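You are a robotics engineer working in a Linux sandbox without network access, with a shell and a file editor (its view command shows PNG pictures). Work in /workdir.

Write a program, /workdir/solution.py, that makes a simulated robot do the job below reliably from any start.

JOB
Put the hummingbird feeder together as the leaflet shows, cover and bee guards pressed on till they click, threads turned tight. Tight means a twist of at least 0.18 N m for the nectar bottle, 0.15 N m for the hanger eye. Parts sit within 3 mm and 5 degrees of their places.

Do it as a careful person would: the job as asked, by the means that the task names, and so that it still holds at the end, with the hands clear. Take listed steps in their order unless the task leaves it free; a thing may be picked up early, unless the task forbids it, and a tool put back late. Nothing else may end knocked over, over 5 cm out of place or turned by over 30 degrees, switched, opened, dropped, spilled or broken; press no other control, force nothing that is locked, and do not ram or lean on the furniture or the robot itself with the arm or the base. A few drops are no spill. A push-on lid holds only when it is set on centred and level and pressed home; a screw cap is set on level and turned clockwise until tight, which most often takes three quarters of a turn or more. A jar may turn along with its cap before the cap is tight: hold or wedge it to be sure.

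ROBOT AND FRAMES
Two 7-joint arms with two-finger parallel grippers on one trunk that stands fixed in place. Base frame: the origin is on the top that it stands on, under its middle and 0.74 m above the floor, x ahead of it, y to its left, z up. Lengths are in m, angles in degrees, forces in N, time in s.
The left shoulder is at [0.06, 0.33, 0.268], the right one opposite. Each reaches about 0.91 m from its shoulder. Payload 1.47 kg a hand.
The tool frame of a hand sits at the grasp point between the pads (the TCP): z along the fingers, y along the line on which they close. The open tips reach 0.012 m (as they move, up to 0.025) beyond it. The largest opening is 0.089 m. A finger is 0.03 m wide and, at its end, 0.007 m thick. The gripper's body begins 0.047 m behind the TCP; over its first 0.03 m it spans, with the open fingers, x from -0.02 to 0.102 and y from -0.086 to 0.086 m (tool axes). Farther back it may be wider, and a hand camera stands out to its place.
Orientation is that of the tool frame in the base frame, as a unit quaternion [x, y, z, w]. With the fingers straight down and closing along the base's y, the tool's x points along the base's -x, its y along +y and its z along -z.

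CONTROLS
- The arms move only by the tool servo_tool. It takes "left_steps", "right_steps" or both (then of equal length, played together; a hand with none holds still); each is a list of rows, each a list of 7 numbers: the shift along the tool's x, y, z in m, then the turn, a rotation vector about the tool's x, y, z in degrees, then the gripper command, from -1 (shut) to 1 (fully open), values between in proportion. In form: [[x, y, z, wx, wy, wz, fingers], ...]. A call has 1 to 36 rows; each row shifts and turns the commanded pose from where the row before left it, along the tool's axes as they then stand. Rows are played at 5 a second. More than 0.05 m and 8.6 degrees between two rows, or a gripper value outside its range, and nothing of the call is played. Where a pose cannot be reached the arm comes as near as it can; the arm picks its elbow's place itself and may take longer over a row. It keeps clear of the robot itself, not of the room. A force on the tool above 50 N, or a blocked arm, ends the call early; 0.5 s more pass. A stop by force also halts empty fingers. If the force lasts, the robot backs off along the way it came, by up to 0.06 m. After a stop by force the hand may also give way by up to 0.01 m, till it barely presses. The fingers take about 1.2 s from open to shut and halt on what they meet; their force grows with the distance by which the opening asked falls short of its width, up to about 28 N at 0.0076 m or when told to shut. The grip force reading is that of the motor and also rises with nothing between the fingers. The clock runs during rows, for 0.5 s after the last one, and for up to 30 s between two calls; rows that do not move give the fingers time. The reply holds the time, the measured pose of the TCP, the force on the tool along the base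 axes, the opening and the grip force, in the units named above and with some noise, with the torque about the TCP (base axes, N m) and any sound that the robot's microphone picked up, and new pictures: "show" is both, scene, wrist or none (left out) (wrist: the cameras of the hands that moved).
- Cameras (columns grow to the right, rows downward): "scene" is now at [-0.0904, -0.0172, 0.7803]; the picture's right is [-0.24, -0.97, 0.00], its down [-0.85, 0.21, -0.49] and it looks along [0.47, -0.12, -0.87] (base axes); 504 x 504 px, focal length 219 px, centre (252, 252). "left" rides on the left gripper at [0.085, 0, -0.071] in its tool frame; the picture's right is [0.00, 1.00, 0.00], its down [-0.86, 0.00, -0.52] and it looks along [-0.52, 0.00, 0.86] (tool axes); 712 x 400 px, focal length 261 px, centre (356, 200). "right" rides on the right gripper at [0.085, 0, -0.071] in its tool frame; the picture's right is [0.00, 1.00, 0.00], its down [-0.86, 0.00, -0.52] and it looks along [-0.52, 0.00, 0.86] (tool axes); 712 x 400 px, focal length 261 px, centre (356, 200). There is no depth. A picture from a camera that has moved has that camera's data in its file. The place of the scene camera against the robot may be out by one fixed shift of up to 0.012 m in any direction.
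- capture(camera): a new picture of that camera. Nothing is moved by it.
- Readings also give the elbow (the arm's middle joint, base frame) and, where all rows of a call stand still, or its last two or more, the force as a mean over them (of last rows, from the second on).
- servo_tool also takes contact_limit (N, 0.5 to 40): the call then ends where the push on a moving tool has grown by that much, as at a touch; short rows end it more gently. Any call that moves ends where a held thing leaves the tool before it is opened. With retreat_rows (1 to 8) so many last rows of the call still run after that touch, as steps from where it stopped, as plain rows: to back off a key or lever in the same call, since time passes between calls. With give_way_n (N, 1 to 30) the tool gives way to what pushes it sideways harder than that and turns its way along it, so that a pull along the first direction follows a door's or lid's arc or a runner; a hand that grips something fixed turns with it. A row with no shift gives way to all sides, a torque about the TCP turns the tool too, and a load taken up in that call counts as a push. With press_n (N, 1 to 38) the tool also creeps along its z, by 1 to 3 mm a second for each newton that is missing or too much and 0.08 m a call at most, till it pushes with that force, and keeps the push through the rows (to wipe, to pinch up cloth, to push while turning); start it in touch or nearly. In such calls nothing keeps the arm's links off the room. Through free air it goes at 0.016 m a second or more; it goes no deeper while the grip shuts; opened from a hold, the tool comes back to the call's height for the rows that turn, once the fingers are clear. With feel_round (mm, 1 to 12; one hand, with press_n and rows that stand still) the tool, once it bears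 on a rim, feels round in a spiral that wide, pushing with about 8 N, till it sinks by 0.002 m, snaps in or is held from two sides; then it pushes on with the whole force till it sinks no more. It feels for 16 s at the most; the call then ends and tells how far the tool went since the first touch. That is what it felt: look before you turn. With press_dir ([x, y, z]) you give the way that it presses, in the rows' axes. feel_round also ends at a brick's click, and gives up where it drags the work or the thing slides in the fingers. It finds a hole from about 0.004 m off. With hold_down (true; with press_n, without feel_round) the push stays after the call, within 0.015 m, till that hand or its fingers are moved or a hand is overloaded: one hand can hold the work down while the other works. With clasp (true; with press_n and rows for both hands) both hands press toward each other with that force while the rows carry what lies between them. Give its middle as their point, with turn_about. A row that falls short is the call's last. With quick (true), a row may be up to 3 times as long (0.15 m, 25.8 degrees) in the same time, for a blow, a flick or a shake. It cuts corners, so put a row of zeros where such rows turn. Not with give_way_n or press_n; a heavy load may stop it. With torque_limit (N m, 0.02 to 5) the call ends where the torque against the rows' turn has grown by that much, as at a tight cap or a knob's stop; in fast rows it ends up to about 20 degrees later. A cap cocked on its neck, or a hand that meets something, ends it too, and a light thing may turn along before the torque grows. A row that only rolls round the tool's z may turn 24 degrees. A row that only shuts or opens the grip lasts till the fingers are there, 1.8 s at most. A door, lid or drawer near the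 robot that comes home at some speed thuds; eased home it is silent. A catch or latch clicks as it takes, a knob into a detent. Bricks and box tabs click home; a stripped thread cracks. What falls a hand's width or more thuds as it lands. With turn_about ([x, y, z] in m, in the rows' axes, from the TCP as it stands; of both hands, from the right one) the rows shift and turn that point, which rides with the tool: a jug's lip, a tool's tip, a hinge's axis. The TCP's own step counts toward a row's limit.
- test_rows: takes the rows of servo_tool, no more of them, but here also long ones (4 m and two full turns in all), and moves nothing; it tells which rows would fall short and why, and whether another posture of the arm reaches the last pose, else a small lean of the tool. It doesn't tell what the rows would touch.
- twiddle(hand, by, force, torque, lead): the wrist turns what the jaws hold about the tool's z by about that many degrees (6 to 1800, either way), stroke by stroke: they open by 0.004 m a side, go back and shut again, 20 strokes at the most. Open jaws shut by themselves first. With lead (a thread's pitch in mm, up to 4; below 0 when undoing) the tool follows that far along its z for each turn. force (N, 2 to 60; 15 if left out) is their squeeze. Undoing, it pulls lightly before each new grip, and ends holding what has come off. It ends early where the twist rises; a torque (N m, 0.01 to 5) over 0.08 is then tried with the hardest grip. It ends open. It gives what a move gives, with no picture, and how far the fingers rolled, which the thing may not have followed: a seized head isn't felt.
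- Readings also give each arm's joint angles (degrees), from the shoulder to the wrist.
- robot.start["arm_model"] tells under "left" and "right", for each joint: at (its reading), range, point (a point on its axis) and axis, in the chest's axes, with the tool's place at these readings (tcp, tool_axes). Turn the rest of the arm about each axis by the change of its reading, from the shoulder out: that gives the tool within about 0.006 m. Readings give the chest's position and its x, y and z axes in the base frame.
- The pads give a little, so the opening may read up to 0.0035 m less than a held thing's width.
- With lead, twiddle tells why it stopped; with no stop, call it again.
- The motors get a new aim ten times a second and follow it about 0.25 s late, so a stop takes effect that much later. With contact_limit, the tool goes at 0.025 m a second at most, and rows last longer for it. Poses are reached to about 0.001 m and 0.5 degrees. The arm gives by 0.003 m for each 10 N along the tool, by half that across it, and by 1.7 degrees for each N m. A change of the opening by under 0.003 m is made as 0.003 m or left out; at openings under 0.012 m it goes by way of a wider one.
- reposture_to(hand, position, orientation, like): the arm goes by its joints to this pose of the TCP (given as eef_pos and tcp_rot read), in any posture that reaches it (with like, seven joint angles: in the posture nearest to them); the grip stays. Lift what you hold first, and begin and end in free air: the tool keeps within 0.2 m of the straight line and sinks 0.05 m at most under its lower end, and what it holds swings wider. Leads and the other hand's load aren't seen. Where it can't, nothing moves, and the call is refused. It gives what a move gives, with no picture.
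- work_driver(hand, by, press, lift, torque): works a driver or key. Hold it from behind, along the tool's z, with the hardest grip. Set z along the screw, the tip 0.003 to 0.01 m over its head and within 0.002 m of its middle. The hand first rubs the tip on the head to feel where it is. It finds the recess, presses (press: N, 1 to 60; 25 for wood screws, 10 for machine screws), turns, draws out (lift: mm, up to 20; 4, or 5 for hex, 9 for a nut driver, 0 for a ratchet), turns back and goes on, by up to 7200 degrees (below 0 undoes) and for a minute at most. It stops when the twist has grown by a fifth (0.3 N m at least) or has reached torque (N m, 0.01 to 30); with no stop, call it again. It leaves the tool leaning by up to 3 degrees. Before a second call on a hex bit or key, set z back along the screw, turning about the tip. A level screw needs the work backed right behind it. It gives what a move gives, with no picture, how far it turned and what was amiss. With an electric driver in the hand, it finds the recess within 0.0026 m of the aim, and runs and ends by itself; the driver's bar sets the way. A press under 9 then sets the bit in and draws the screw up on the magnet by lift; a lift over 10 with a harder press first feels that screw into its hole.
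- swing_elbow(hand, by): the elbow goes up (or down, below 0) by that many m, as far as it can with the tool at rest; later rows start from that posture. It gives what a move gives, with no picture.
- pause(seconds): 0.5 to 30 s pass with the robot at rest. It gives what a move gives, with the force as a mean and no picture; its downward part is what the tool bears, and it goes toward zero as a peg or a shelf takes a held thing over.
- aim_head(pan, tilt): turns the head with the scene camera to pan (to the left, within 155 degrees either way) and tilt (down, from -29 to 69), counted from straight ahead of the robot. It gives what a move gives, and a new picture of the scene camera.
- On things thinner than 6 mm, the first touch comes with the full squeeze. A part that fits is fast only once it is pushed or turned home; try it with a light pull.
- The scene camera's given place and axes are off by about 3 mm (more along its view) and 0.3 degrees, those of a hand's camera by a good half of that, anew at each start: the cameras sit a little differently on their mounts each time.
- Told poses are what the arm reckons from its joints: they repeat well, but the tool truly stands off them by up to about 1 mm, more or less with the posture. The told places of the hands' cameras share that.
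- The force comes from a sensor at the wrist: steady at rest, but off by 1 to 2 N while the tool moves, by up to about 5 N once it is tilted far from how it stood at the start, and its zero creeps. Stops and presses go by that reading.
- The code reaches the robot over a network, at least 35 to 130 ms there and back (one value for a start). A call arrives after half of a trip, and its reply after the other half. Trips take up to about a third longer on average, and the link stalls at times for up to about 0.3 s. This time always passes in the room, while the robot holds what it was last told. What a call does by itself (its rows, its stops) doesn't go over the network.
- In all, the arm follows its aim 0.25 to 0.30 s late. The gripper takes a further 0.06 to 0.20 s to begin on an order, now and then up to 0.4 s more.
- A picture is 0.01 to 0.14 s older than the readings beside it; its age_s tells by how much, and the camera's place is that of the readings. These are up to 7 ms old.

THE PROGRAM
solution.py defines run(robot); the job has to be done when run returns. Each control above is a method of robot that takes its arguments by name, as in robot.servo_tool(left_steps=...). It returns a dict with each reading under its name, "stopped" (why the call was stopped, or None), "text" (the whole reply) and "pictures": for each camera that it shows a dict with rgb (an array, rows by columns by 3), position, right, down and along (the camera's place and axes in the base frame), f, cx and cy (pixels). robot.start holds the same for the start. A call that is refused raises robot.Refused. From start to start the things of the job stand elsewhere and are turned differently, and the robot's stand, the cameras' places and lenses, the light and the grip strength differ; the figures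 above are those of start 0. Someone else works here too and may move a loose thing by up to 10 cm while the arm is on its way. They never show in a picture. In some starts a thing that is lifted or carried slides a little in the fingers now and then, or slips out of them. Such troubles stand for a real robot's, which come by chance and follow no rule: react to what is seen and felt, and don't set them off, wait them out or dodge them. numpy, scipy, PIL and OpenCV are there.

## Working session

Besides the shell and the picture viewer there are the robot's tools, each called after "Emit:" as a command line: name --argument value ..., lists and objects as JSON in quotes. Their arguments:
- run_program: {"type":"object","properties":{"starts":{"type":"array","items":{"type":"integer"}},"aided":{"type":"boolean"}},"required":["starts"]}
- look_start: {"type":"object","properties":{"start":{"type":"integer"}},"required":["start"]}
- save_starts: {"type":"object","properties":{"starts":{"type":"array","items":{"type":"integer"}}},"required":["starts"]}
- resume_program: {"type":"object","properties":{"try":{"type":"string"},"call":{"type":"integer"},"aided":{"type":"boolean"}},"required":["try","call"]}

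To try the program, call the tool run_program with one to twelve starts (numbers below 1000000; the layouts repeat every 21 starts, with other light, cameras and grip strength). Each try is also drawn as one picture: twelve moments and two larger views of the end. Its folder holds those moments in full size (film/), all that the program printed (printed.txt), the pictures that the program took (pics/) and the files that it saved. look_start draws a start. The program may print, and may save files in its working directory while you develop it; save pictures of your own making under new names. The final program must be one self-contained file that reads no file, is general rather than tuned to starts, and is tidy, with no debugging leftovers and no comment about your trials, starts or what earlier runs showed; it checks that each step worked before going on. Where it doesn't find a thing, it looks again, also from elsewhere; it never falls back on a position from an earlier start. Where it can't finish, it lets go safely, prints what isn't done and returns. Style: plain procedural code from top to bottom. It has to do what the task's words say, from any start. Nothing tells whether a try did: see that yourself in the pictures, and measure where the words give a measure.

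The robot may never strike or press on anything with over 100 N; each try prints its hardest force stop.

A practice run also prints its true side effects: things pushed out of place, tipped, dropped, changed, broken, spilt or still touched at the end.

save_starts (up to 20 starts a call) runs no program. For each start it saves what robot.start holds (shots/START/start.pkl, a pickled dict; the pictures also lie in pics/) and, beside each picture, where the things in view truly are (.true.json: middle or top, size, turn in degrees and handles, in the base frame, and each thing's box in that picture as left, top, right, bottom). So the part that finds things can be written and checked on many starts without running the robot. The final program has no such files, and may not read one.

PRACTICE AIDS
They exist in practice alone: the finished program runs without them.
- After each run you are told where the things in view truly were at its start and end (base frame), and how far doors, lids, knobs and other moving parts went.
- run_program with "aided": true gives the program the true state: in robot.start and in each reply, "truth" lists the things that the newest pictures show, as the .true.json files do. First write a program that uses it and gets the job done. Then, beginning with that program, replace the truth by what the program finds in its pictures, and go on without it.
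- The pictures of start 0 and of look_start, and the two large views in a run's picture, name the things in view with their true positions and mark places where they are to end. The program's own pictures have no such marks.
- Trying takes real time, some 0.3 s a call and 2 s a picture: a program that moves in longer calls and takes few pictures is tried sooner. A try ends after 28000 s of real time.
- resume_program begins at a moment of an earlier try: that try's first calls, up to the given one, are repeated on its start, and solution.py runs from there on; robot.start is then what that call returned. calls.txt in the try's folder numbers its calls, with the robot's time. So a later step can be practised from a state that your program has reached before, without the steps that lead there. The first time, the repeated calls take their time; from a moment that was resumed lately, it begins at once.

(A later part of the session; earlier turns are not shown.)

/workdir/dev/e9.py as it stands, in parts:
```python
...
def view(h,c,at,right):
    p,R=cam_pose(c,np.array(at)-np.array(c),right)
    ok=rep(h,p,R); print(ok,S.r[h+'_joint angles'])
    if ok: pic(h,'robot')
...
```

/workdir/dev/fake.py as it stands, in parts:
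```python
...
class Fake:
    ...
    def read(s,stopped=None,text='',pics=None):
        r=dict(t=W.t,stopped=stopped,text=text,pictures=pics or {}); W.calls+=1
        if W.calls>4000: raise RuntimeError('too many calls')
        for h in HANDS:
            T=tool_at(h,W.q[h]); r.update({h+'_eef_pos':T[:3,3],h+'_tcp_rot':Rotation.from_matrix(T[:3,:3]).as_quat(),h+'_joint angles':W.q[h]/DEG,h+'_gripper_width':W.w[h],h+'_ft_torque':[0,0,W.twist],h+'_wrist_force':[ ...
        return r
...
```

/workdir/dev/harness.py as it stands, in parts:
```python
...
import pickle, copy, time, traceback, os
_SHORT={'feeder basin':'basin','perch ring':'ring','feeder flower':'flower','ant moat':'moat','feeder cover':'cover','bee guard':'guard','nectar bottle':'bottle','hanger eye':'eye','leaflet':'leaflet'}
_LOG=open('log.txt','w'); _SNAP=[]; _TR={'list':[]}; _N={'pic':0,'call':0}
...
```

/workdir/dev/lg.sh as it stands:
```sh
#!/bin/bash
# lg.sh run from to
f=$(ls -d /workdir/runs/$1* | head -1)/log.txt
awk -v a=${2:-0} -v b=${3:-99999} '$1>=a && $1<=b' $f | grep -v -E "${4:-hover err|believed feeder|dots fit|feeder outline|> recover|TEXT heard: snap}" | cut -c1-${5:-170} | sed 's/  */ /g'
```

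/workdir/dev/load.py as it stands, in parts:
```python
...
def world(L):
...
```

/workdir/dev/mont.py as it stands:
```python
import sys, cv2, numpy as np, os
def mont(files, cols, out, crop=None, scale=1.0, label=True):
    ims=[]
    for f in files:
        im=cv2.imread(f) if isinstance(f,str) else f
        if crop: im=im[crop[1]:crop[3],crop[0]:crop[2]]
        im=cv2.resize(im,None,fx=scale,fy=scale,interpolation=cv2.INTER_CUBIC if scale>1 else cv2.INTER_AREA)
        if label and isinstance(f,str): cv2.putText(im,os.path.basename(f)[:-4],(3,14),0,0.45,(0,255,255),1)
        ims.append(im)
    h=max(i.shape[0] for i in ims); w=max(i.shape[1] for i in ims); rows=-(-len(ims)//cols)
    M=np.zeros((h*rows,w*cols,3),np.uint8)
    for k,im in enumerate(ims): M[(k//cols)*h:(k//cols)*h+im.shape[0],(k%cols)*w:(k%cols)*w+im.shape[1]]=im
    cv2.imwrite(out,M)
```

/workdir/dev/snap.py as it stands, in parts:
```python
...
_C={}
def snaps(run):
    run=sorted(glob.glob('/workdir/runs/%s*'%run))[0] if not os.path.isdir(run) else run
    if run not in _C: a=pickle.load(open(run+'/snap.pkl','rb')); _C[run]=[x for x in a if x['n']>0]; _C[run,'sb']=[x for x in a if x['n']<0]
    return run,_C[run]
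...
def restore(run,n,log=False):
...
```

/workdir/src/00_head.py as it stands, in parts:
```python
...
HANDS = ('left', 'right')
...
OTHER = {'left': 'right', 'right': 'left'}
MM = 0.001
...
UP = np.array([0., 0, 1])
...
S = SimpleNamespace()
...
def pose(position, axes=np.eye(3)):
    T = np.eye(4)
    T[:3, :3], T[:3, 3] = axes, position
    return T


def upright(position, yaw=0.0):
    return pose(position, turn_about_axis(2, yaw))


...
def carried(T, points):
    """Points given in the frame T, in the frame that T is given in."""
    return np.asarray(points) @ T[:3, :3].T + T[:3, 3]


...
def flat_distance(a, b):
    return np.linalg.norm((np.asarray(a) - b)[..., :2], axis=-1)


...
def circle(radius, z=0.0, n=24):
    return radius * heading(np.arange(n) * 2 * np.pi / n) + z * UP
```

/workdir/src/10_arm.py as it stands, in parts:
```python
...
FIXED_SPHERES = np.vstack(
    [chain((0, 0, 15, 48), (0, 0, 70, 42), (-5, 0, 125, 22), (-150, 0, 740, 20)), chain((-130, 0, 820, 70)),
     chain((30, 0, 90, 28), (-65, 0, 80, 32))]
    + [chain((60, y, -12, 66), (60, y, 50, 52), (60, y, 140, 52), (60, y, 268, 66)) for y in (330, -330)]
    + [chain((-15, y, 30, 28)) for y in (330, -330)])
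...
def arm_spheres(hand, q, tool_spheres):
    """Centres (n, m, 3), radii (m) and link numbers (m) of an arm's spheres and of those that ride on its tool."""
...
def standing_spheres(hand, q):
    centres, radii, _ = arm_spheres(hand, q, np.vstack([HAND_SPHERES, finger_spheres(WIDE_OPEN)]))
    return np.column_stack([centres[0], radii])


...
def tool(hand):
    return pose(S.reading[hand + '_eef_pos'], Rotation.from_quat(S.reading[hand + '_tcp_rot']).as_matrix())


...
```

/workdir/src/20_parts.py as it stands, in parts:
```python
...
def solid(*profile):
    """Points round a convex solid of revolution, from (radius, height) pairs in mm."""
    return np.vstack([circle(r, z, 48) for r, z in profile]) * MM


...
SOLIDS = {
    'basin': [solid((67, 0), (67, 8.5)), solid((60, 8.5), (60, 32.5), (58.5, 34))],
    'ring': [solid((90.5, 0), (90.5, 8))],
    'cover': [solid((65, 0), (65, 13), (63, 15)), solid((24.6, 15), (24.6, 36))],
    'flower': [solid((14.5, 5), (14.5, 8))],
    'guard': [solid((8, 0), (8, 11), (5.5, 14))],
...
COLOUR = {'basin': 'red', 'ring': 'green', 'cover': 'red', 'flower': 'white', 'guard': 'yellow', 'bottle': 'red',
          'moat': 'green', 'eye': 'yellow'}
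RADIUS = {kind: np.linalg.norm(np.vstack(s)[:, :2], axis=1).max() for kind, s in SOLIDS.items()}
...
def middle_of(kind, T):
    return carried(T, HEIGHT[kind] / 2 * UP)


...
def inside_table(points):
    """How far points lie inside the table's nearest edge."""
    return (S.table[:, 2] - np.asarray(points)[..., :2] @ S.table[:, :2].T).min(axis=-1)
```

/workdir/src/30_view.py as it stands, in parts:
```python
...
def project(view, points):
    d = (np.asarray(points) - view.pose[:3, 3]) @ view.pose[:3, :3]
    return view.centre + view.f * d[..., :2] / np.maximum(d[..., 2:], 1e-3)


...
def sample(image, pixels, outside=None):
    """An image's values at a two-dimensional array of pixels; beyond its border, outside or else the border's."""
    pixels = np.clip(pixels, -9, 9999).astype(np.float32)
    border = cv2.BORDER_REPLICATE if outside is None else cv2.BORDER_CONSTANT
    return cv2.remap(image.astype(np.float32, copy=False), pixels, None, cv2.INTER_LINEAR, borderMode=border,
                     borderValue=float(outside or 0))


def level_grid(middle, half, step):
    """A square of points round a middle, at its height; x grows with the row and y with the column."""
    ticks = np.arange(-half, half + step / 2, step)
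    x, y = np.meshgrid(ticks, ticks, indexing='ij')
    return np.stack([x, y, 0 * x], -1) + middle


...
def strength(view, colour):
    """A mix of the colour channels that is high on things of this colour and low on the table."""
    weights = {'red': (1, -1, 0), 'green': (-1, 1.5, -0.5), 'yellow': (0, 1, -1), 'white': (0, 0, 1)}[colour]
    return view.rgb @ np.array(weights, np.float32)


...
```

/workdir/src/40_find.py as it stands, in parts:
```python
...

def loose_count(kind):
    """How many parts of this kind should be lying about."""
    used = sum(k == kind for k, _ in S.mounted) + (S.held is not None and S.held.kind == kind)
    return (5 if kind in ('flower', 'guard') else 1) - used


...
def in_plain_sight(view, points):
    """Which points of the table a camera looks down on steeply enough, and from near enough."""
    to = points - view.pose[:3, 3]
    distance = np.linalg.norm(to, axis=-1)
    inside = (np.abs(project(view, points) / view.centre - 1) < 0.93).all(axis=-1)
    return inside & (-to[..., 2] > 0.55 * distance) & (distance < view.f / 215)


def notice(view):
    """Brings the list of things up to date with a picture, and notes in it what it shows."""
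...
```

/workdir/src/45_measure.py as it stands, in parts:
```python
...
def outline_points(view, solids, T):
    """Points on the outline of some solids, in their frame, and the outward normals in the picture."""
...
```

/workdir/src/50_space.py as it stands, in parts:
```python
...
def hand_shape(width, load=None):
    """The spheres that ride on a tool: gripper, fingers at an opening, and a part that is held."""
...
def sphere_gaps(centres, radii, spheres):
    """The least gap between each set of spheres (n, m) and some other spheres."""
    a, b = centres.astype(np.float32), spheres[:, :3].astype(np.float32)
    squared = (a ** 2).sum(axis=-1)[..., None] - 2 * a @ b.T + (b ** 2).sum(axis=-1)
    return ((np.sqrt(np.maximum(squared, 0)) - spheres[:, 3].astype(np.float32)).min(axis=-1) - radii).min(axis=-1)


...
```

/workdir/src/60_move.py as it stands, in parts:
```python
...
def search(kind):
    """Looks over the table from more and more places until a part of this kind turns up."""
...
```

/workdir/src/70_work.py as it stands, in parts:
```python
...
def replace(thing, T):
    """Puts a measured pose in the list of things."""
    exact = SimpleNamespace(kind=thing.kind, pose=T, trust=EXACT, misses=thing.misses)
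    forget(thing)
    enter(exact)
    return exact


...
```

```bash
cd /workdir; cat > tmp/a.py <<'E'
exec(open('/workdir/dev/load.py').read())
np.set_printoptions(precision=0,suppress=True,linewidth=200)
def G(h,q,qo,w):
    c,r,l=arm_spheres(h,np.radians(q),hand_shape(w)); m=l>0
    mast=FIXED_SPHERES[(np.abs(FIXED_SPHERES[:,1])<0.01)]
    head=mast[mast[:,2]>0.8]; hi=mast[(mast[:,2]>0.13)&(mast[:,2]<0.8)]; lo=mast[mast[:,2]<=0.13]
    return np.array([sphere_gaps(c[:,m],r[m],s)[0] for s in (head,hi,lo,standing_spheres(OTHER[h],np.radians(qo)))])*1000
ok=[]
for r in sorted(glob.glob('/workdir/runs/022*')):
    C=pickle.load(open(r+'/calls.pkl','rb'))
    for n,k,o in C:
        if n=='reposture_to':
            h=k['hand']; q=np.array(o[h+'_joint angles']); d=q-k['like']; g=G(h,k['like'],o[OTHER[h]+'_joint angles'],o[h+'_gripper_width'])
            if np.abs(d).max()>30: print(r[-8:],o['t'],'like gaps',g,'got',G(h,q,o[OTHER[h]+'_joint angles'],0.088),'tcp',o[h+'_eef_pos'][2]*1000)
            else: ok.append(g)
    if r.endswith('101'):
        o=[o for n,k,o in C if o['t']<=450.7][-1]; print(o['left_joint angles'],o['right_joint angles'],[G(h,[85.9,19.,-0.3,116.,0.1,45.,67.5],o[OTHER[h]+'_joint angles'],0.088) for h in HANDS])
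ok=np.array(ok); print(len(ok)); print(np.sort(ok,axis=0)[[0,1,2,4,8,16,32]])
E
python tmp/a.py; dev/lg.sh 022_start101 445 475 | cut -c1-130
```

```text
[119.5, -43.9, 2.9, 111.7, 1.9, 112.1, 85.4] [34.4, -0.7, 0.8, 134.6, 0.3, 45.9, -14.6] [array([264.,  94., 116.,  22.]), array([264.,  94., 116.,  22.])]
start103 616.4 like gaps [117. 113. 340. 367.] got [118. 114. 350. 367.] tcp 564.6
start103 626.5 like gaps [225. 194. 264. 139.] got [195. 179. 224. 138.] tcp 625.9
start104 91.8 like gaps [144.  80. 299. 281.] got [ 70.  58. 246. 244.] tcp 533.4
start104 142.3 like gaps [317. 197. 226. 168.] got [342. 241. 258. 169.] tcp 604.6
_start99 115.3 like gaps [185. 253. 282. 156.] got [184. 197. 224.  76.] tcp 858.0
1146
[[ 32.  14.  17.  19.]
 [ 54.  15.  30.  22.]
 [ 54.  18.  37.  25.]
 [ 65.  26.  46.  26.]
 [ 90.  28.  62.  36.]
 [ 93.  32.  81.  41.]
 [134.  46. 107.  47.]]
 445.4 c314 p50 shows guard 0.994
 445.4 c314 p50 > mount guard ========= 
 445.4 c314 p50 > pick_up guard [0.12,0.19] right lean 0 cost 1.15 [85.9,19.,-0.3,116.,0.1,45.,67.5]
 447.7 c315 p50 > follow left 1 [126.,-43.6,0.,111.6,0.,112.1,89.1]
 450.6 c316 p50 > follow right 1 [85.9,19.,-0.3,116.,0.1,45.,67.5]
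 450.6 c317 p50 REFUSED it found no way there; nothing moved [34.4,-0.7,0.8,134.6,0.3,45.9,-14.6] [85.9,19.,-0.3,116.,0.1,45.,67.5
 452.3 c319 p50 REFUSED it found no way there; nothing moved [58.5,9.2,2.,125.3,-0.2,45.3,26.8] [85.9,19.,-0.3,116.,0.1,45.,67.5]
 453.6 c321 p50 REFUSED it found no way there; nothing moved [70.3,14.2,2.9,120.5,-0.7,45.2,47.5] [85.9,19.,-0.3,116.,0.1,45.,67.5
 453.6 c321 p50 SETBACK the right arm may not go that way: it found no way there; nothing moved
 455.3 c324 p51 > mount guard ========= 
 455.3 c324 p51 > pick_up guard [0.12,0.19] right lean 0 cost 1.15 [85.9,19.,-0.3,116.,0.1,45.,67.5]
 456.6 c325 p51 > follow right 1 [85.9,19.,-0.3,116.,0.1,45.,67.5]
 456.6 c326 p51 REFUSED it found no way there; nothing moved [70.1,14.,2.9,120.8,-0.6,45.,47.4] [85.9,19.,-0.3,116.,0.1,45.,67.5]
 457.7 c328 p51 REFUSED it found no way there; nothing moved [74.7,16.6,4.7,118.2,-1.6,45.2,58.6] [85.9,19.,-0.3,116.,0.1,45.,67.5
 458.6 c330 p51 REFUSED it found no way there; nothing moved [77.1,17.9,5.5,117.,-2.1,45.2,64.2] [85.9,19.,-0.3,116.,0.1,45.,67.5]
 458.6 c330 p51 SETBACK the right arm may not go that way: it found no way there; nothing moved
 460.3 c333 p52 > mount guard ========= 
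 460.3 c333 p52 > pick_up guard [0.12,0.19] right lean 0 cost 1.3 [85.9,18.9,-0.3,116.,0.2,45.,67.5]
 461.6 c334 p52 > follow right 1 [85.9,18.9,-0.3,116.,0.2,45.,67.5]
 463.3 c337 p53 examine guard (([125.4,194.9] 0.917 0.996) ([125.4,194.9] 0.917 0.996))
 468.8 c340 p53 gripped guard w 16.0 tcp [125.1,194.7,28.] F 28.0
 471.0 c342 p53 > put_on guard right
 471.0 c342 p53 > follow right 1 [43.,-4.5,-4.2,138.7,-0.6,45.9,121.5]
 473.7 c345 p54 load guard [-0.31,0.03,-0.] [0.,0.,0.] 0.533
 473.7 c345 p54 true-believed load (tool axes) [-0.09,0.03,0.3] tilt 0
```

```bash
cd /workdir; cat > tmp/t_slide.py <<'E'
exec(open('/workdir/dev/snap.py').read())
import re
BOTTLE_CAP = solid((26, 123), (26, 127), (19, 135))
def measure_slide(view, load):
    solids = {'bottle': [BOTTLE_CAP], 'eye': SOLIDS['eye'][:1], 'flower': [solid((14.5,5),(14.5,8))]}.get(load.kind, SOLIDS[load.kind])
    points, normals = outline_points(view, solids, view.tool @ load.pose)
    points = carried(load.pose, points)
    between = np.abs(points[:, 1]) < (0.35 * RADIUS[load.kind] / 0.5 if load.kind != 'cover' else 1)
    slides = np.arange(-12, 12.1, 0.5) * MM
    pixels = project(view, carried(view.tool, points[between] + slides[:, None, None] * UP))
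    image = strength(view, COLOUR[load.kind])
    fall = sample(image, pixels - 1.2 * normals[between]) - sample(image, pixels + 1.2 * normals[between])
    merit = np.sqrt(np.maximum(fall, 0)).mean(axis=1)
    return slides[merit.argmax()], merit.max(), merit[np.abs(slides)<0.0021].max()
if __name__=='__main__':
  R={}
  for r in sorted(glob.glob('/workdir/runs/019*')+glob.glob('/workdir/runs/022*')):
    L=open(r+'/log.txt').read().split('\n'); ctx=''
    for i,l in enumerate(L):
        if '> put_on' in l: ctx='put'
        if '> set_down' in l: ctx='set'
        if 'true-believed load' in l and ctx=='put':
            k=L[i-1].split()[4]; n=int(re.search(r' p(\d+)',l).group(1))
            if k in('ring','basin'): continue
            t=np.array(eval('['+re.search(r'\[(.*)\] tilt',l).group(1)+']'))
            v=restore(r,n)
            if S.held is None or S.held.kind!=k: continue
            s,m,m0=measure_slide(v,S.held); R.setdefault(k,[]).append((s/MM,t[2]+(8 if k=='bottle' else 0),m,m0,r[-3:],n))
    _C.clear()
  for k,a in R.items():
    e=np.array([x[0]-x[1] for x in a]); print(k,len(a),'err med %.1f'%np.median(e),np.percentile(e,[5,25,75,95]),'merit',np.percentile([x[2] for x in a],[0,10,50]))
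    for x in a:
        if abs(x[0]-x[1]-np.median(e))>1.6 or abs(x[1])>2: print('   ','%.1f true %.1f m %.2f m0 %.2f %s %d'%x)
E
python tmp/t_slide.py 2>&1 | tail -60
```

```text
    11.5 true -0.2 m 0.17 m0 0.15 t93 31
    -3.5 true 0.1 m 0.14 m0 0.10 t93 34
    11.5 true 0.0 m 0.18 m0 0.13 t93 35
    -3.5 true -1.0 m 0.33 m0 0.18 t93 41
    10.0 true 0.5 m 0.21 m0 0.04 t95 19
    12.0 true -0.2 m 0.22 m0 0.12 t95 22
    -12.0 true 0.5 m 0.26 m0 0.18 t95 25
    -3.0 true -0.3 m 0.37 m0 0.29 t95 28
    12.0 true 0.0 m 0.20 m0 0.10 t95 31
    11.0 true 0.1 m 0.18 m0 0.10 101 22
    11.0 true 0.2 m 0.22 m0 0.09 101 28
    -3.5 true -0.5 m 0.31 m0 0.15 101 37
    1.0 true 0.5 m 0.30 m0 0.30 102 22
    10.0 true -0.4 m 0.18 m0 0.11 102 28
    7.5 true -0.4 m 0.24 m0 0.13 102 31
    9.0 true 0.2 m 0.17 m0 0.08 102 34
    11.0 true 0.2 m 0.21 m0 0.14 103 31
    1.5 true 0.3 m 0.25 m0 0.25 104 30
    9.0 true 0.3 m 0.21 m0 0.12 105 26
    10.0 true -0.4 m 0.23 m0 0.18 105 32
    -3.0 true -0.1 m 0.24 m0 0.17 105 35
    7.5 true 0.0 m 0.26 m0 0.13 105 38
    -3.0 true -0.1 m 0.31 m0 0.23 106 28
    10.0 true 0.4 m 0.21 m0 0.12 106 31
    10.5 true 0.4 m 0.23 m0 0.10 106 34
    -4.0 true -0.8 m 0.28 m0 0.14 106 37
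    -3.0 true -0.4 m 0.30 m0 0.27 107 22
    -2.5 true 0.4 m 0.33 m0 0.28 107 23
    9.0 true 0.0 m 0.23 m0 0.15 107 28
    8.0 true -0.3 m 0.20 m0 0.15 107 31
    9.0 true 0.2 m 0.19 m0 0.07 107 34
    -2.0 true -0.4 m 0.32 m0 0.32 107 37
    1.0 true 0.1 m 0.26 m0 0.26 t96 27
    10.5 true -0.4 m 0.23 m0 0.21 t96 30
    -4.0 true -0.2 m 0.29 m0 0.17 t96 33
    9.0 true 0.1 m 0.25 m0 0.09 t96 36
    12.0 true 0.2 m 0.20 m0 0.15 t97 22
    9.0 true 0.4 m 0.18 m0 0.15 t97 31
    9.5 true 0.2 m 0.21 m0 0.10 t98 22
    11.0 true 0.0 m 0.21 m0 0.08 t98 25
    10.0 true 0.1 m 0.19 m0 0.09 t98 28
    0.5 true 0.2 m 0.20 m0 0.20 t99 27
    11.5 true -0.2 m 0.24 m0 0.06 t99 30
    -2.0 true -0.1 m 0.26 m0 0.26 t99 36
    9.5 true 0.5 m 0.21 m0 0.05 t99 39
guard 73 err med -0.5 [-1.3 -0.8 -0.3  0.4] merit [0.048 0.394 0.491]
    -12.0 true -43.5 m 0.05 m0 0.04 105 41
bottle 12 err med 3.4 [-1.39   1.45   3.825  4.715] merit [0.224 0.246 0.297]
    -1.5 true 0.0 m 0.22 m0 0.22 t95 59
    4.5 true -0.6 m 0.35 m0 0.23 101 63
    4.5 true 5.6 m 0.24 m0 0.06 105 63
    -1.5 true -0.2 m 0.27 m0 0.27 107 57
    9.5 true 5.3 m 0.36 m0 0.10 t96 60
moat 11 err med -1.0 [-3.   -2.65 -0.5  -0.2 ] merit [0.237 0.243 0.263]
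    -3.5 true -0.6 m 0.27 m0 0.27 t93 67
    -3.0 true -0.3 m 0.36 m0 0.33 t95 62
    -8.5 true -6.1 m 0.26 m0 0.07 103 62
    -3.0 true 0.1 m 0.29 m0 0.25 107 62
eye 10 err med -2.5 [-3.316 -3.075 -2.    -1.376] merit [0.2   0.209 0.226]
    1.5 true 3.6 m 0.21 m0 0.21 101 73
```

```bash
cd /workdir; cat > tmp/a.py <<'E'
exec(open('/workdir/tmp/t_slide.py').read().split("if __name__")[0])
def first(run,kind,k=0):
    L=[l for l in open(glob.glob('/workdir/runs/'+run+'/log.txt')[0]) if ' load '+kind in l]
    return run,int(re.search(r' p(\d+)',L[k]).group(1))
F=[('022_start98',54),('022_start107',57),('022_start107',62),first('022_start98','moat'),('022_start106',67),('022_start101',73),first('022_start98','flower'),('022_start102',28),('022_start105',35)]
ims=[]
for r,n in F:
    v=restore(r,n); load=S.held
    solids = {'bottle': [BOTTLE_CAP], 'eye': SOLIDS['eye'][:1]}.get(load.kind, SOLIDS[load.kind])
    p,_=outline_points(v,solids,v.tool@load.pose); px=project(v,carried(v.tool@load.pose,p))
    c={'bottle':(356,285,75),'moat':(356,250,75),'eye':(356,225,50),'flower':(356,255,40)}[load.kind]
    im=v.raw[c[1]-c[2]:c[1]+c[2],c[0]-c[2]:c[0]+c[2],::-1]; s=360/(2*c[2]); im=cv2.resize(im,(360,360),interpolation=cv2.INTER_CUBIC); im=np.clip(im*1.6,0,255).astype(np.uint8)
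    for u in px[::2]: cv2.circle(im,tuple(np.round((u+0.5-[c[0]-c[2],c[1]-c[2]])*s-0.5).astype(int)),1,(255,255,0),-1)
    ims.append(im)
mont(ims,3,'/workdir/tmp/m.png')
E
python tmp/a.py
```

```text
(no output)
```

View /workdir/tmp/m.png

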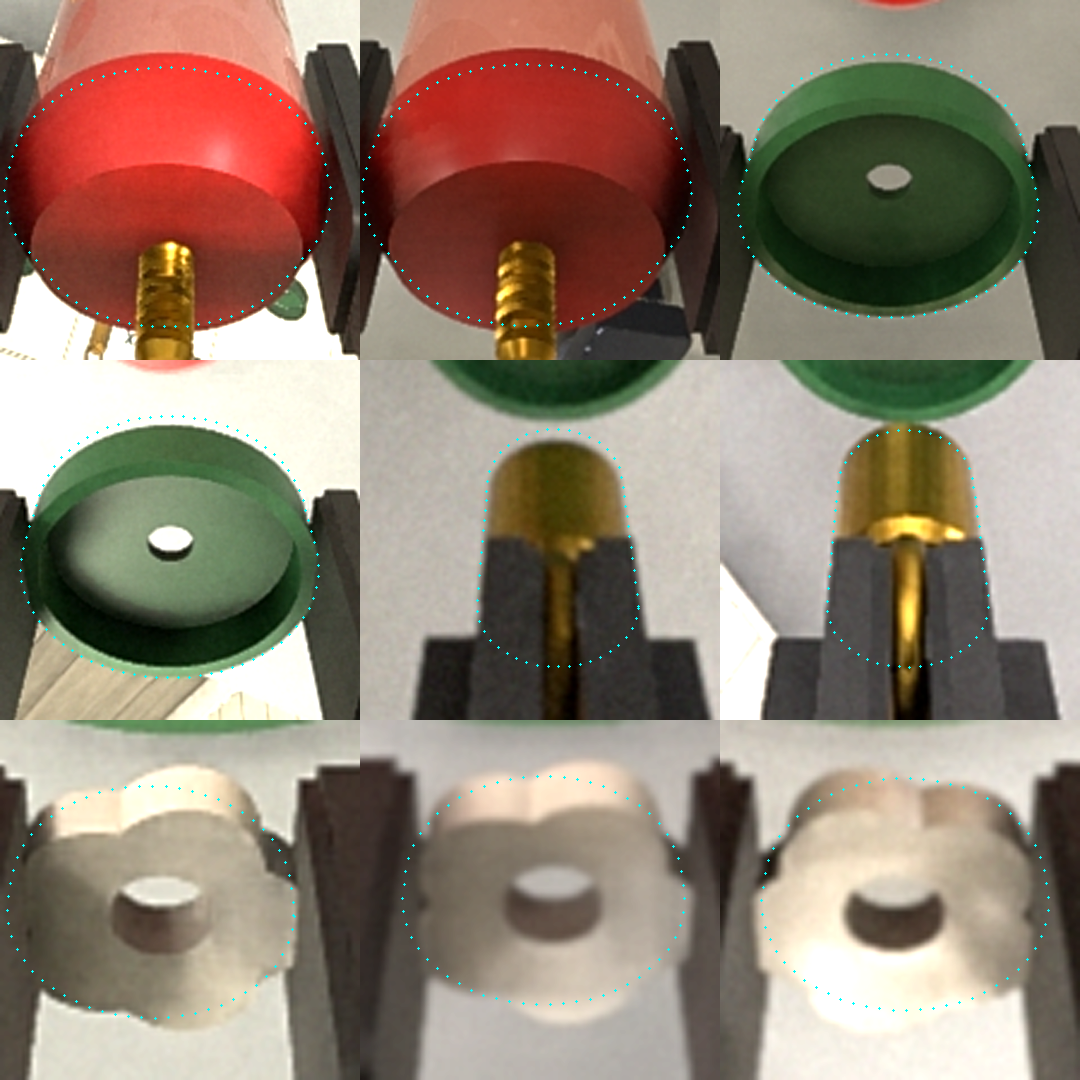

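```bash
cd /workdir; python - <<'E'
s=open('tmp/t_slide.py').read()
a=s.index('BOTTLE_CAP ='); b=s.index("if __name__")
s=s[:a]+'''SLIDE_MARKS = {'cover': SOLIDS['cover'][0], 'flower': solid((5.1, 8)), 'guard': solid((8, 0.5), (8, 11), (5.5, 14)),
               'bottle': solid((26, 119)), 'moat': solid((27, 2.3), (27, 14)), 'eye': solid((11, 2.5))}
def measure_slide(view, load):
    points, normals = outline_points(view, [SLIDE_MARKS[load.kind]], view.tool @ load.pose)
    points = carried(load.pose, points)
    facing = {'flower': normals[:, 1] > 0.2, 'bottle': normals[:, 1] < -0.7, 'eye': normals[:, 1] < -0.5}
    used = facing.get(load.kind, np.abs(normals[:, 1]) > 0.7)
    slides = np.arange(-12, 12.1, 0.5) * MM
    pixels = project(view, carried(view.tool, points[used] + slides[:, None, None] * UP))
    image = -np.log(view.rgb.mean(axis=2) + 0.1) if load.kind == 'flower' else strength(view, COLOUR[load.kind])
    fall = sample(image, pixels - 1.2 * normals[used]) - sample(image, pixels + 1.2 * normals[used])
    merit = np.sqrt(np.maximum(fall, 0)).mean(axis=1)
    return slides[merit.argmax()], merit.max(), merit[np.abs(slides)<0.0021].max()
'''+s[b:]
s=s.replace("    for x in a:\n","    for x in a[:200]:\n")
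open('tmp/t_slide.py','w').write(s)
E
python tmp/t_slide.py 2>&1 | tail -50
```

```text
cover 19 err med -0.3 [-1.229 -0.7    0.15   0.25 ] merit [0.323 0.385 0.491]
flower 92 err med -0.3 [-1.1   -0.7   -0.007  0.551] merit [0.241 0.319 0.441]
    2.5 true 0.0 m 0.43 m0 0.43 105 38
    -8.5 true 0.2 m 0.38 m0 0.37 t98 22
guard 73 err med -0.3 [-1.   -0.6   0.    0.48] merit [0.045 0.403 0.498]
    -12.0 true -43.5 m 0.04 m0 0.04 105 41
bottle 12 err med -0.4 [-1.37 -0.55  0.25  0.99] merit [0.347 0.408 0.545]
    6.5 true 5.6 m 0.40 m0 0.09 105 63
    5.5 true 5.3 m 0.66 m0 0.14 t96 60
moat 11 err med 0.0 [-0.7  -0.25  0.2   0.55] merit [0.346 0.364 0.377]
    -5.5 true -6.1 m 0.37 m0 0.09 103 62
eye 10 err med -0.1 [-1.226 -0.65   0.6    1.214] merit [0.366 0.366 0.406]
    3.5 true 3.6 m 0.37 m0 0.31 101 73
```

```bash
cd /workdir; cat > tmp/t_fl.py <<'E'
exec(open('/workdir/dev/snap.py').read())
from multiprocessing import Pool
_SH={'feeder flower':'flower'}
def loose_count(kind): return 1 if kind=='flower' else _lc(kind)
exec(open('/workdir/src/40_find.py').read().replace('def loose_count','def _lc'))
def feats(v,T):
    b=v.rgb[...,2]
    ring=lambda r,z: sample(b,project(v,carried(T,circle(r,z)[None])))[0]
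    inner=np.r_[ring(0.009,0.008),ring(0.011,0.008)]; px=np.linalg.norm(T[:3,3]-v.pose[:3,3])/v.f
    outer=ring(0.018+1.5*px,0.004)
    return np.median(inner),np.median(outer),np.percentile(outer,25),sample(b,project(v,carried(T,level_grid(0.008*UP,0.003,0.001)))).min(),px/MM
def job(r):
    out=[]; _,s=snaps(r)
    for n in range(14,min(len(s),130)+1):
        v=restore(r,n)
        if S.leaflet is None or v.truth is None: continue
        S.things=[t for t in S.things if t.kind!='flower']; notice(v)
        tr=np.array([t['centre'] for t in v.truth if t['name']=='feeder flower']+[[9,9,9]])
        got=[x for x in v.sightings if x.kind=='flower']
        for x in got:
            d=flat_distance(tr,x.pose[:3,3]); out.append(('real' if d.min()<0.03 and tr[d.argmin(),2]<0.01 else 'on' if d.min()<0.08 and tr[d.argmin(),2]>0.01 else 'ghost',r[-3:],n,v.camera,x.pose[:2,3],x.trust,inside_table(x.pose[:3,3]),*feats(v,x.pose)))
        for p in tr:
            if p[2]<0.01 and in_plain_sight(v,p) and sample(v.clear,project(v,p+circle(0.02)[None]),0).mean()>0.95 and not any(flat_distance(p,x.pose[:3,3])<0.03 for x in got):
                out.append(('miss',r[-3:],n,v.camera,p[:2],0,inside_table(p),*feats(v,upright(p*[1,1,0]))))
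    _C.clear(); return out
if __name__=='__main__':
    with Pool(2) as P: A=sum(P.map(job,sorted(glob.glob('/workdir/runs/019*')+glob.glob('/workdir/runs/022*')),1),[])
    pickle.dump(A,open('/workdir/tmp/fl.pkl','wb'))
    for k in('real','on','ghost','miss'): print(k,[(c,sum(a[0]==k and (a[3]=='scene')==(c=='scene') for a in A)) for c in('scene','hand')])
E
pkill -f fake.py; time python tmp/t_fl.py; grep -c . tmp/fake_a.txt
```

```text
real [('scene', 153), ('hand', 739)]
on [('scene', 0), ('hand', 2)]
ghost [('scene', 1), ('hand', 38)]
miss [('scene', 36), ('hand', 4)]
100
real	1m18.683s
user	2m28.524s
sys	0m0.789s
```

```bash
cd /workdir; cat > tmp/a.py <<'E'
import pickle,numpy as np
A=pickle.load(open('/workdir/tmp/fl.pkl','rb'))
f=lambda a:(a[7]/a[8],a[7]/a[9],a[10]/a[7])
for sc in(True,False):
    R=np.array([f(a) for a in A if a[0]=='real' and (a[3]=='scene')==sc]); print(sc,np.percentile(R,[0,1,5,50,95,99],axis=0).round(2).T.tolist())
seen=set()
for a in A:
    if a[0]!='real':
        key=(a[0],a[1],a[3]=='scene',tuple(np.round(a[4],1)))
        if key in seen: continue
        seen.add(key); print(*a[:4],np.round(a[4],2),'tr %.0f in %.3f  c50 %.2f c25 %.2f hole %.2f px %.1f'%(a[5],a[6],*f(a),a[11]))
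E
python tmp/a.py; grep FAIL tmp/fake_a.txt | tail -2
```

```text
True [[1.42, 1.42, 1.44, 1.53, 1.59, 1.69], [1.45, 1.47, 1.48, 1.6, 1.7, 1.87], [0.0, 0.0, 0.0, 0.34, 0.41, 0.42]]
False [[1.09, 1.44, 1.52, 1.7, 1.96, 2.12], [1.14, 1.61, 1.69, 2.03, 2.56, 3.68], [0.01, 0.04, 0.06, 0.16, 0.36, 0.57]]
miss t84 20 right [ 0.36 -0.29] tr 0 in 0.119  c50 1.10 c25 1.15 hole 1.02 px 1.2
miss t84 24 left [ 0.26 -0.28] tr 0 in 0.124  c50 1.02 c25 1.14 hole 1.01 px 3.1
miss t84 25 scene [ 0.26 -0.28] tr 0 in 0.124  c50 1.58 c25 1.72 hole 0.01 px 3.5
ghost t84 28 right [-0.17  0.03] tr 26 in 0.087  c50 1.02 c25 2.91 hole 0.99 px 1.9
ghost t87 30 left [-0.02  0.09] tr 88 in 0.216  c50 1.15 c25 2.14 hole 0.97 px 1.2
ghost t88 36 right [ 0.2  -0.03] tr 348 in 0.280  c50 1.07 c25 1.15 hole 0.98 px 0.8
ghost t88 49 left [-0.03 -0.08] tr 279 in 0.353  c50 1.07 c25 1.12 hole 0.98 px 0.8
ghost t89 18 right [0.57 0.05] tr 48 in 0.011  c50 1.47 c25 1.70 hole 1.00 px 1.4
ghost t89 20 right [ 0.66 -0.04] tr 92 in 0.011  c50 1.37 c25 1.93 hole 0.94 px 0.8
ghost t89 21 right [ 0.67 -0.06] tr 118 in 0.013  c50 1.87 c25 2.49 hole 1.00 px 1.1
on t89 41 right [0.58 0.04] tr 56 in 0.009  c50 1.25 c25 1.55 hole 0.74 px 0.8
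ghost t90 54 left [-0.09  0.02] tr 77 in 0.307  c50 1.08 c25 5.29 hole 0.27 px 1.0
ghost t92 49 right [0.18 0.37] tr 389 in 0.026  c50 1.02 c25 1.05 hole 0.99 px 1.4
ghost t93 14 right [-0.03  0.12] tr 112 in 0.288  c50 1.01 c25 1.06 hole 1.00 px 2.1
ghost t93 32 left [0.12 0.21] tr 84 in 0.199  c50 1.04 c25 1.08 hole 1.00 px 1.5
ghost t93 46 right [0.03 0.25] tr 131 in 0.154  c50 1.07 c25 1.39 hole 0.99 px 1.3
ghost t93 52 right [-0.06  0.17] tr 264 in 0.235  c50 1.07 c25 1.08 hole 0.96 px 1.5
ghost 100 14 right [ 0.02 -0.42] tr 258 in 0.375  c50 1.04 c25 1.08 hole 0.97 px 1.2
ghost 101 18 right [-0.05  0.22] tr 80 in 0.199  c50 1.03 c25 1.29 hole 0.99 px 1.7
ghost 101 60 left [ 0.11 -0.2 ] tr 237 in 0.318  c50 1.00 c25 2.58 hole 0.99 px 1.8
ghost 101 71 left [ 0.33 -0.24] tr 210 in 0.381  c50 1.03 c25 1.14 hole 0.96 px 1.0
ghost 102 17 right [ 0.31 -0.19] tr 126 in 0.361  c50 1.75 c25 2.75 hole 1.01 px 0.9
ghost 102 17 right [ 0.26 -0.08] tr 141 in 0.319  c50 1.03 c25 1.04 hole 0.99 px 1.1
miss 104 18 right [ 0.62 -0.12] tr 0 in -0.004  c50 1.77 c25 2.47 hole 0.24 px 3.4
ghost 104 38 left [ 0.59 -0.91] tr 49 in 0.026  c50 1.03 c25 3.08 hole 1.00 px 4.1
miss 104 39 scene [ 0.62 -0.12] tr 0 in -0.004  c50 1.42 c25 1.57 hole 1.35 px 4.1
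ghost 104 44 scene [ 0.43 -1.11] tr 37 in 0.001  c50 1.07 c25 1.25 hole 0.95 px 5.6
ghost 105 18 right [ 0.45 -0.27] tr 162 in 0.123  c50 1.03 c25 1.12 hole 0.99 px 1.6
ghost 106 15 right [ 0.41 -0.24] tr 431 in 0.221  c50 1.07 c25 1.52 hole 0.99 px 1.1
ghost 107 30 right [0.14 0.39] tr 383 in 0.019  c50 1.12 c25 1.55 hole 1.00 px 1.2
ghost t97 18 left [-0.12  0.02] tr 108 in 0.297  c50 1.01 c25 1.05 hole 0.99 px 1.8
ghost t97 33 right [ 0.02 -0.12] tr 224 in 0.319  c50 1.03 c25 1.59 hole 0.99 px 1.2
ghost t97 38 left [0.45 0.16] tr 410 in 0.015  c50 1.11 c25 1.19 hole 0.98 px 0.7
ghost t97 42 left [0.46 0.16] tr 495 in 0.009  c50 1.19 c25 1.25 hole 1.01 px 0.7
ghost t98 33 right [ 0.28 -0.16] tr 110 in 0.372  c50 1.09 c25 1.29 hole 0.99 px 1.2
ghost t99 86 left [-0.4  -0.25] tr 27 in 0.021  c50 1.02 c25 1.04 hole 0.99 px 3.0
73 FAIL n=0 t=892 cpu=60 high=0.00 shifts=0 search=12  {'the basin is nowhere to be seen': 12}
95 FAIL n=0 t=114 cpu=97 high=0.33 shifts=17 search=0  {'the ring is out of reach': 12}
```

```bash
cd /workdir; cat > tmp/a.py <<'E'
exec(open('/workdir/dev/snap.py').read())
for L in range(21):
    world(L); d=sorted((inside_table(middle_of(t.kind,t.pose)),t.kind) for t in S.things)[:2]; print(L,[(round(a*1000),k) for a,k in d],end=' | ')
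print()
ims=[]
for r,n in (('022_start104',18),('022_start104',32),('022_start104',29),('022_start97',37)):
    v=restore(r,n); im=v.raw[...,::-1].copy(); c,_=cv2.findContours(v.tabletop.astype(np.uint8),cv2.RETR_LIST,1); cv2.drawContours(im,c,-1,(255,255,0),1); ims.append(im)
    print(S.table.round(3).tolist())
mont(ims,2,'/workdir/tmp/m.png')
E
python tmp/a.py; cat src/35_room.py | sed -n 1,48p
```

```text
0 [(18, 'flower'), (62, 'guard')] | 1 [(28, 'guard'), (40, 'guard')] | 2 [(22, 'eye'), (52, 'flower')] | 3 [(78, 'eye'), (80, 'basin')] | 4 [(29, 'guard'), (34, 'flower')] | 5 [(62, 'guard'), (65, 'flower')] | 6 [(47, 'guard'), (72, 'flower')] | 7 [(28, 'flower'), (40, 'flower')] | 8 [(30, 'guard'), (38, 'flower')] | 9 [(41, 'flower'), (53, 'flower')] | 10 [(27, 'guard'), (47, 'flower')] | 11 [(15, 'flower'), (33, 'guard')] | 12 [(43, 'guard'), (46, 'flower')] | 13 [(32, 'guard'), (43, 'flower')] | 14 [(26, 'guard'), (40, 'guard')] | 15 [(15, 'flower'), (33, 'guard')] | 16 [(38, 'guard'), (58, 'guard')] | 17 [(40, 'flower'), (46, 'guard')] | 18 [(29, 'eye'), (89, 'guard')] | 19 [(45, 'guard'), (64, 'guard')] | 20 [(-4, 'flower'), (48, 'flower')] | 
[[-0.707, 0.707, 0.39], [-0.707, -0.707, 0.485], [0.707, -0.707, 1.09], [0.707, 0.707, 0.345]]
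[[-0.707, 0.707, 0.39], [-0.707, -0.707, 0.485], [0.707, -0.707, 1.09], [0.707, 0.707, 0.345]]
[[-0.707, 0.707, 0.39], [-0.707, -0.707, 0.485], [0.707, -0.707, 1.09], [0.707, 0.707, 0.345]]
[[-0.707, 0.707, 0.39], [-0.707, -0.707, 0.385], [0.707, -0.707, 1.09], [0.707, 0.707, 0.445]]
# ---------------------------------------------------------------- the table and the leaflet

MAP_HALF, MAP_STEP = 1.5, 0.01
TABLE_SIZE = np.array([1.48, 0.83])


def table_votes(view, points):
    """1 where points of the table's plane show its colour, -1 where they show a warmer one, 0 where unseen."""
    rgb = cv2.GaussianBlur(view.rgb, (0, 0), 1.2) + 0.02
    votes = np.clip(2.5 - 33 * np.log(rgb[..., 0] / rgb[..., 2]), -1, 1)
    votes[view.hidden] = 0
    return sample(votes, project(view, points), 0)


def find_table(views):
    """The table's edges as rows (nx, ny, d), short and long by turns: where its rectangle covers most of its colour."""
    grid = level_grid(np.zeros(3), MAP_HALF, MAP_STEP)
    votes = np.clip(sum(table_votes(view, grid) for view in views) / 2, -1, 1)
    holds_robot = (np.abs(grid[..., :2]) < TABLE_SIZE / 2 - 0.1).all(axis=-1)
    fits = []
    for yaw in np.arange(0, 180, 0.75) * DEG:
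        turned = sample(votes, (grid @ turn_about_axis(2, yaw).T)[..., 1::-1] / MAP_STEP + len(grid) // 2, -1)
        covered = ndimage.uniform_filter(turned, 2 * np.round(TABLE_SIZE / 2 / MAP_STEP) + 1)[holds_robot]
        fits.append((covered.max(), yaw, grid[holds_robot][covered.argmax(), :2]))
    _, yaw, middle = max(fits, key=lambda fit: fit[0])
    reach = np.r_[TABLE_SIZE / 2 + middle, TABLE_SIZE / 2 - middle]
    return np.column_stack([heading(yaw + np.arange(4) * 90 * DEG)[:, :2], reach])


def paper_votes(view, points):
    """1 where printed paper hides points of the table, -1 where the plain table shows, 0 where neither does."""
    rgb = cv2.GaussianBlur(view.rgb, (0, 0), 0.8) + 0.02
    light, warmth, window = rgb.mean(axis=2), np.log(rgb[..., 0] / rgb[..., 2]), np.ones((5, 5))
    even = cv2.dilate(light, window) < 1.12 * cv2.erode(light, window)
    paper = (light > 1.25) & (warmth > 0.03) & (warmth < 0.2)
    paper = cv2.morphologyEx(paper.astype(np.uint8), cv2.MORPH_CLOSE, np.ones((9, 9))) > 0
    votes = np.where(paper, 1., -1. * (even & (np.abs(warmth) < 0.05) & ((light < 1.25) | (warmth < 0.02))))
    votes[view.hidden] = 0
    return sample(votes, project(view, points), 0)


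def find_leaflet(views):
    """The pose of the wedge that covers most of the paper and least of the plain table in the pictures."""
    grid = level_grid(np.zeros(3), MAP_HALF, 1.5 * MAP_STEP)
    votes = np.array([paper_votes(view, grid) for view in views]) * (inside_table(grid) > 0.02)
    seen = votes != 0
    origins = np.repeat([view.pose[:3, 3] for view in views], seen.sum(axis=(1, 2)), axis=0)
    directions = np.vstack([grid[where] for where in seen]) - origins
```

View /workdir/tmp/m.png

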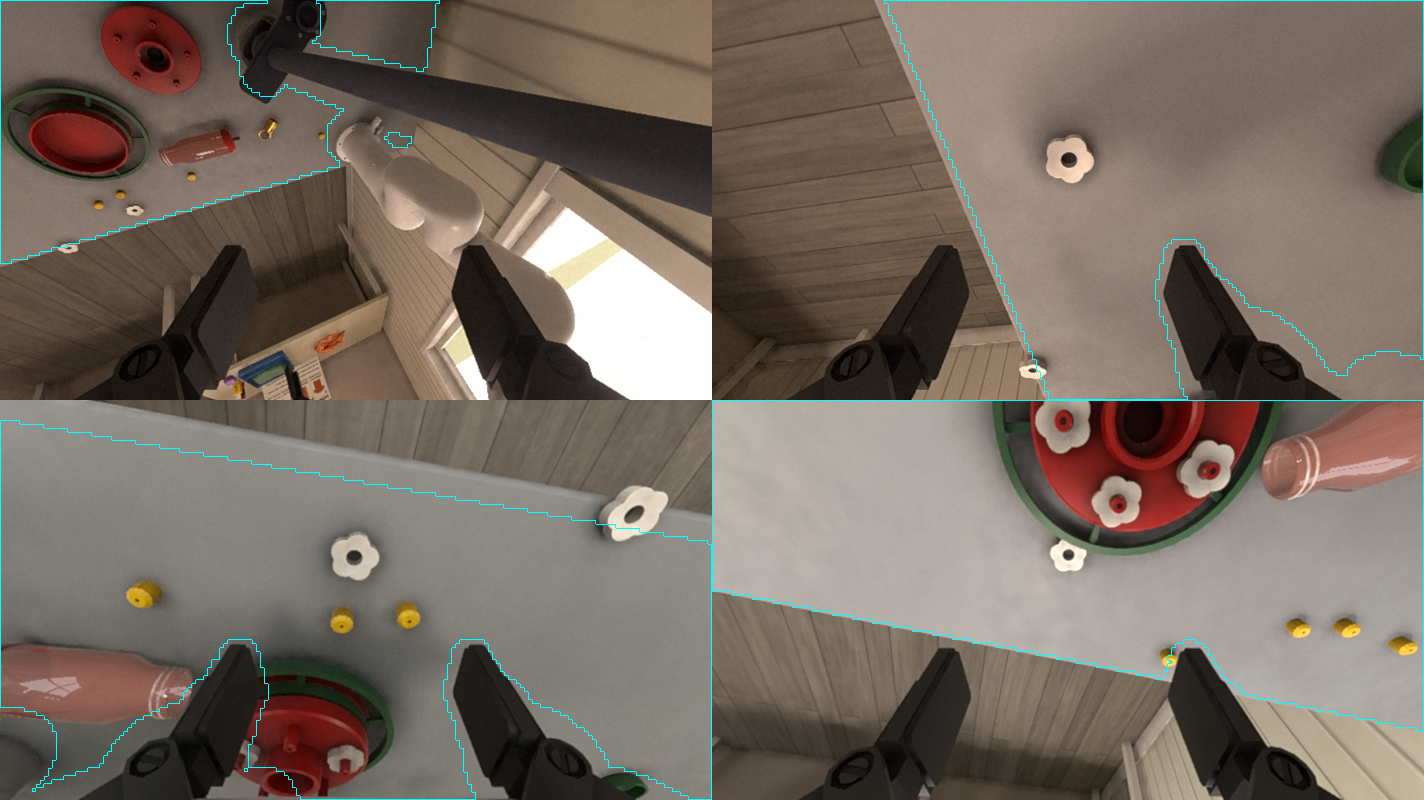

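```bash
cd /workdir; dev/lg.sh 019_start87 35 130 | grep -v follow | cut -c1-140 | head -24; grep -E "pick_up (ring|basin)" tmp/fake/3.txt | cut -c1-140; dev/lg.sh 022_start101 0 900 | grep -B3 -A1 "no free way" | cut -c1-150 | head -24
```

```text
 36.8 c27 p13 > shift basin
 36.8 c27 p13 > pick_up basin [0.21,-0.46] right lean 0 cost 0.98 [-46.4,-59.,7.5,170.1,6.9,68.8,81.]
 54.8 c32 p14 examine basin (([213.5,-460.4] 1 1) ([213.5,-460.4] 1 1))
 61.4 c35 p14 gripped basin w 5.5 tcp [260.5,-494.7,37.1] F 27.0
 64.9 c39 p15 load basin [-0.53,-0.65,0.03] [-0.05,0.09,1.39] 0.769
 64.9 c39 p15 true-believed load (tool axes) [-0.23,-1.07,-0.1] tilt 0
 64.9 c39 p15 > set_down (left right) True
 70.5 c42 p16 load basin [-0.05,0.28,0.28] [-0.26,-0.19,-3.39] 0.778
 70.5 c42 p16 true-believed load (tool axes) [-0.13,0.07,0.52] tilt 0
 79.4 c47 p16 > mount ring ========= ((ey 48 -75) (fl 31 -35) (co 47 -28) (bo 63 -65) (fl 5 -21) (fl -2 -20) (fl 13 -5) (ri 29 -13) (mo 9 6)
 79.4 c47 p16 > shift ring
 79.4 c47 p16 > pick_up ring [0.29,-0.13] right lean -18 cost 0.794 [33.7,-4.7,-2.9,133.9,8.5,67.2,22.5]
 89.9 c51 p17 examine ring (([290.6,-127.1] 0.681 0.639) ([290.7,-127.1] 0.706 0.639))
 95.8 c54 p17 gripped ring w 4.7 tcp [277.5,-38.9,31.] F 26.4
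 99.2 c58 p18 load ring [-6.44,-0.3,0.33] [0.71,-0.3,2.38] 0.883
 99.2 c58 p18 true-believed load (tool axes) [-6.71,-0.26,-0.05] tilt 0
 99.2 c58 p18 > set_down (right) True
 102.3 c61 p19 load ring [0.05,-0.03,0.3] [0.05,-0.04,-0.46] 0.903
 102.3 c61 p19 true-believed load (tool axes) [-0.59,0.64,0.7] tilt 0
 110.8 c66 p19 > pick_up ring [0.32,-0.15] right lean 0 cost 1.46 [-12.5,-33.9,44.3,151.2,27.5,57.7,75.]
 117.5 c71 p20 examine ring (([324.7,-149.9] 1 0.576) ([324.7,-149.9] 1 0.576))
 123.3 c74 p20 gripped ring w 7 tcp [406.2,-115.1,26.8] F 28.2
 126.6 c78 p21 load ring [-0.16,-0.22,-1.87] [-0.2,-0.37,-0.3] 0.761
 126.6 c78 p21 true-believed load (tool axes) [0.15,0.01,-1.84] tilt 0
   33 > pick_up basin [ 0.21 -0.46] right lean -18 cost 0.49 [-38 -27   5 152  -2  72 -15]
   56 > pick_up ring [ 0.29 -0.13] right lean 0 cost 0.41 [ 41 -27   0 154   0  52 -84]
 491.1 c357 p55 > mount bottle ========= 
 491.1 c357 p55 > shift bottle
 491.1 c357 p55 > pick_up bottle [0.1,0.19] left lean 45 cost 1.25 [-142.7,31.8,-87.5,139.2,8.2,80.5,141.]
 495.0 c358 p55 SETBACK no free way for the left arm
 499.8 c361 p56 > mount bottle ========= 
 499.8 c361 p56 > shift bottle
 499.8 c361 p56 > pick_up bottle [0.1,0.19] left lean 45 cost 1.25 [-142.7,31.8,-87.5,139.2,8.2,80.5,141.]
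 503.4 c362 p56 SETBACK no free way for the left arm
 507.3 c365 p57 > mount bottle ========= 
 507.3 c365 p57 > shift bottle
 507.3 c365 p57 > pick_up bottle [0.1,0.19] left lean 45 cost 1.25 [-142.7,31.8,-87.5,139.2,8.2,80.5,141.]
 511.0 c366 p57 SETBACK no free way for the left arm
 514.9 c369 p58 > mount bottle ========= 
 514.9 c369 p58 > shift bottle
 514.9 c369 p58 > pick_up bottle [0.1,0.19] left lean 45 cost 1.25 [-142.7,31.8,-87.5,139.2,8.2,80.5,141.]
 518.6 c370 p58 SETBACK no free way for the left arm
 522.4 c373 p59 > mount bottle ========= 
```

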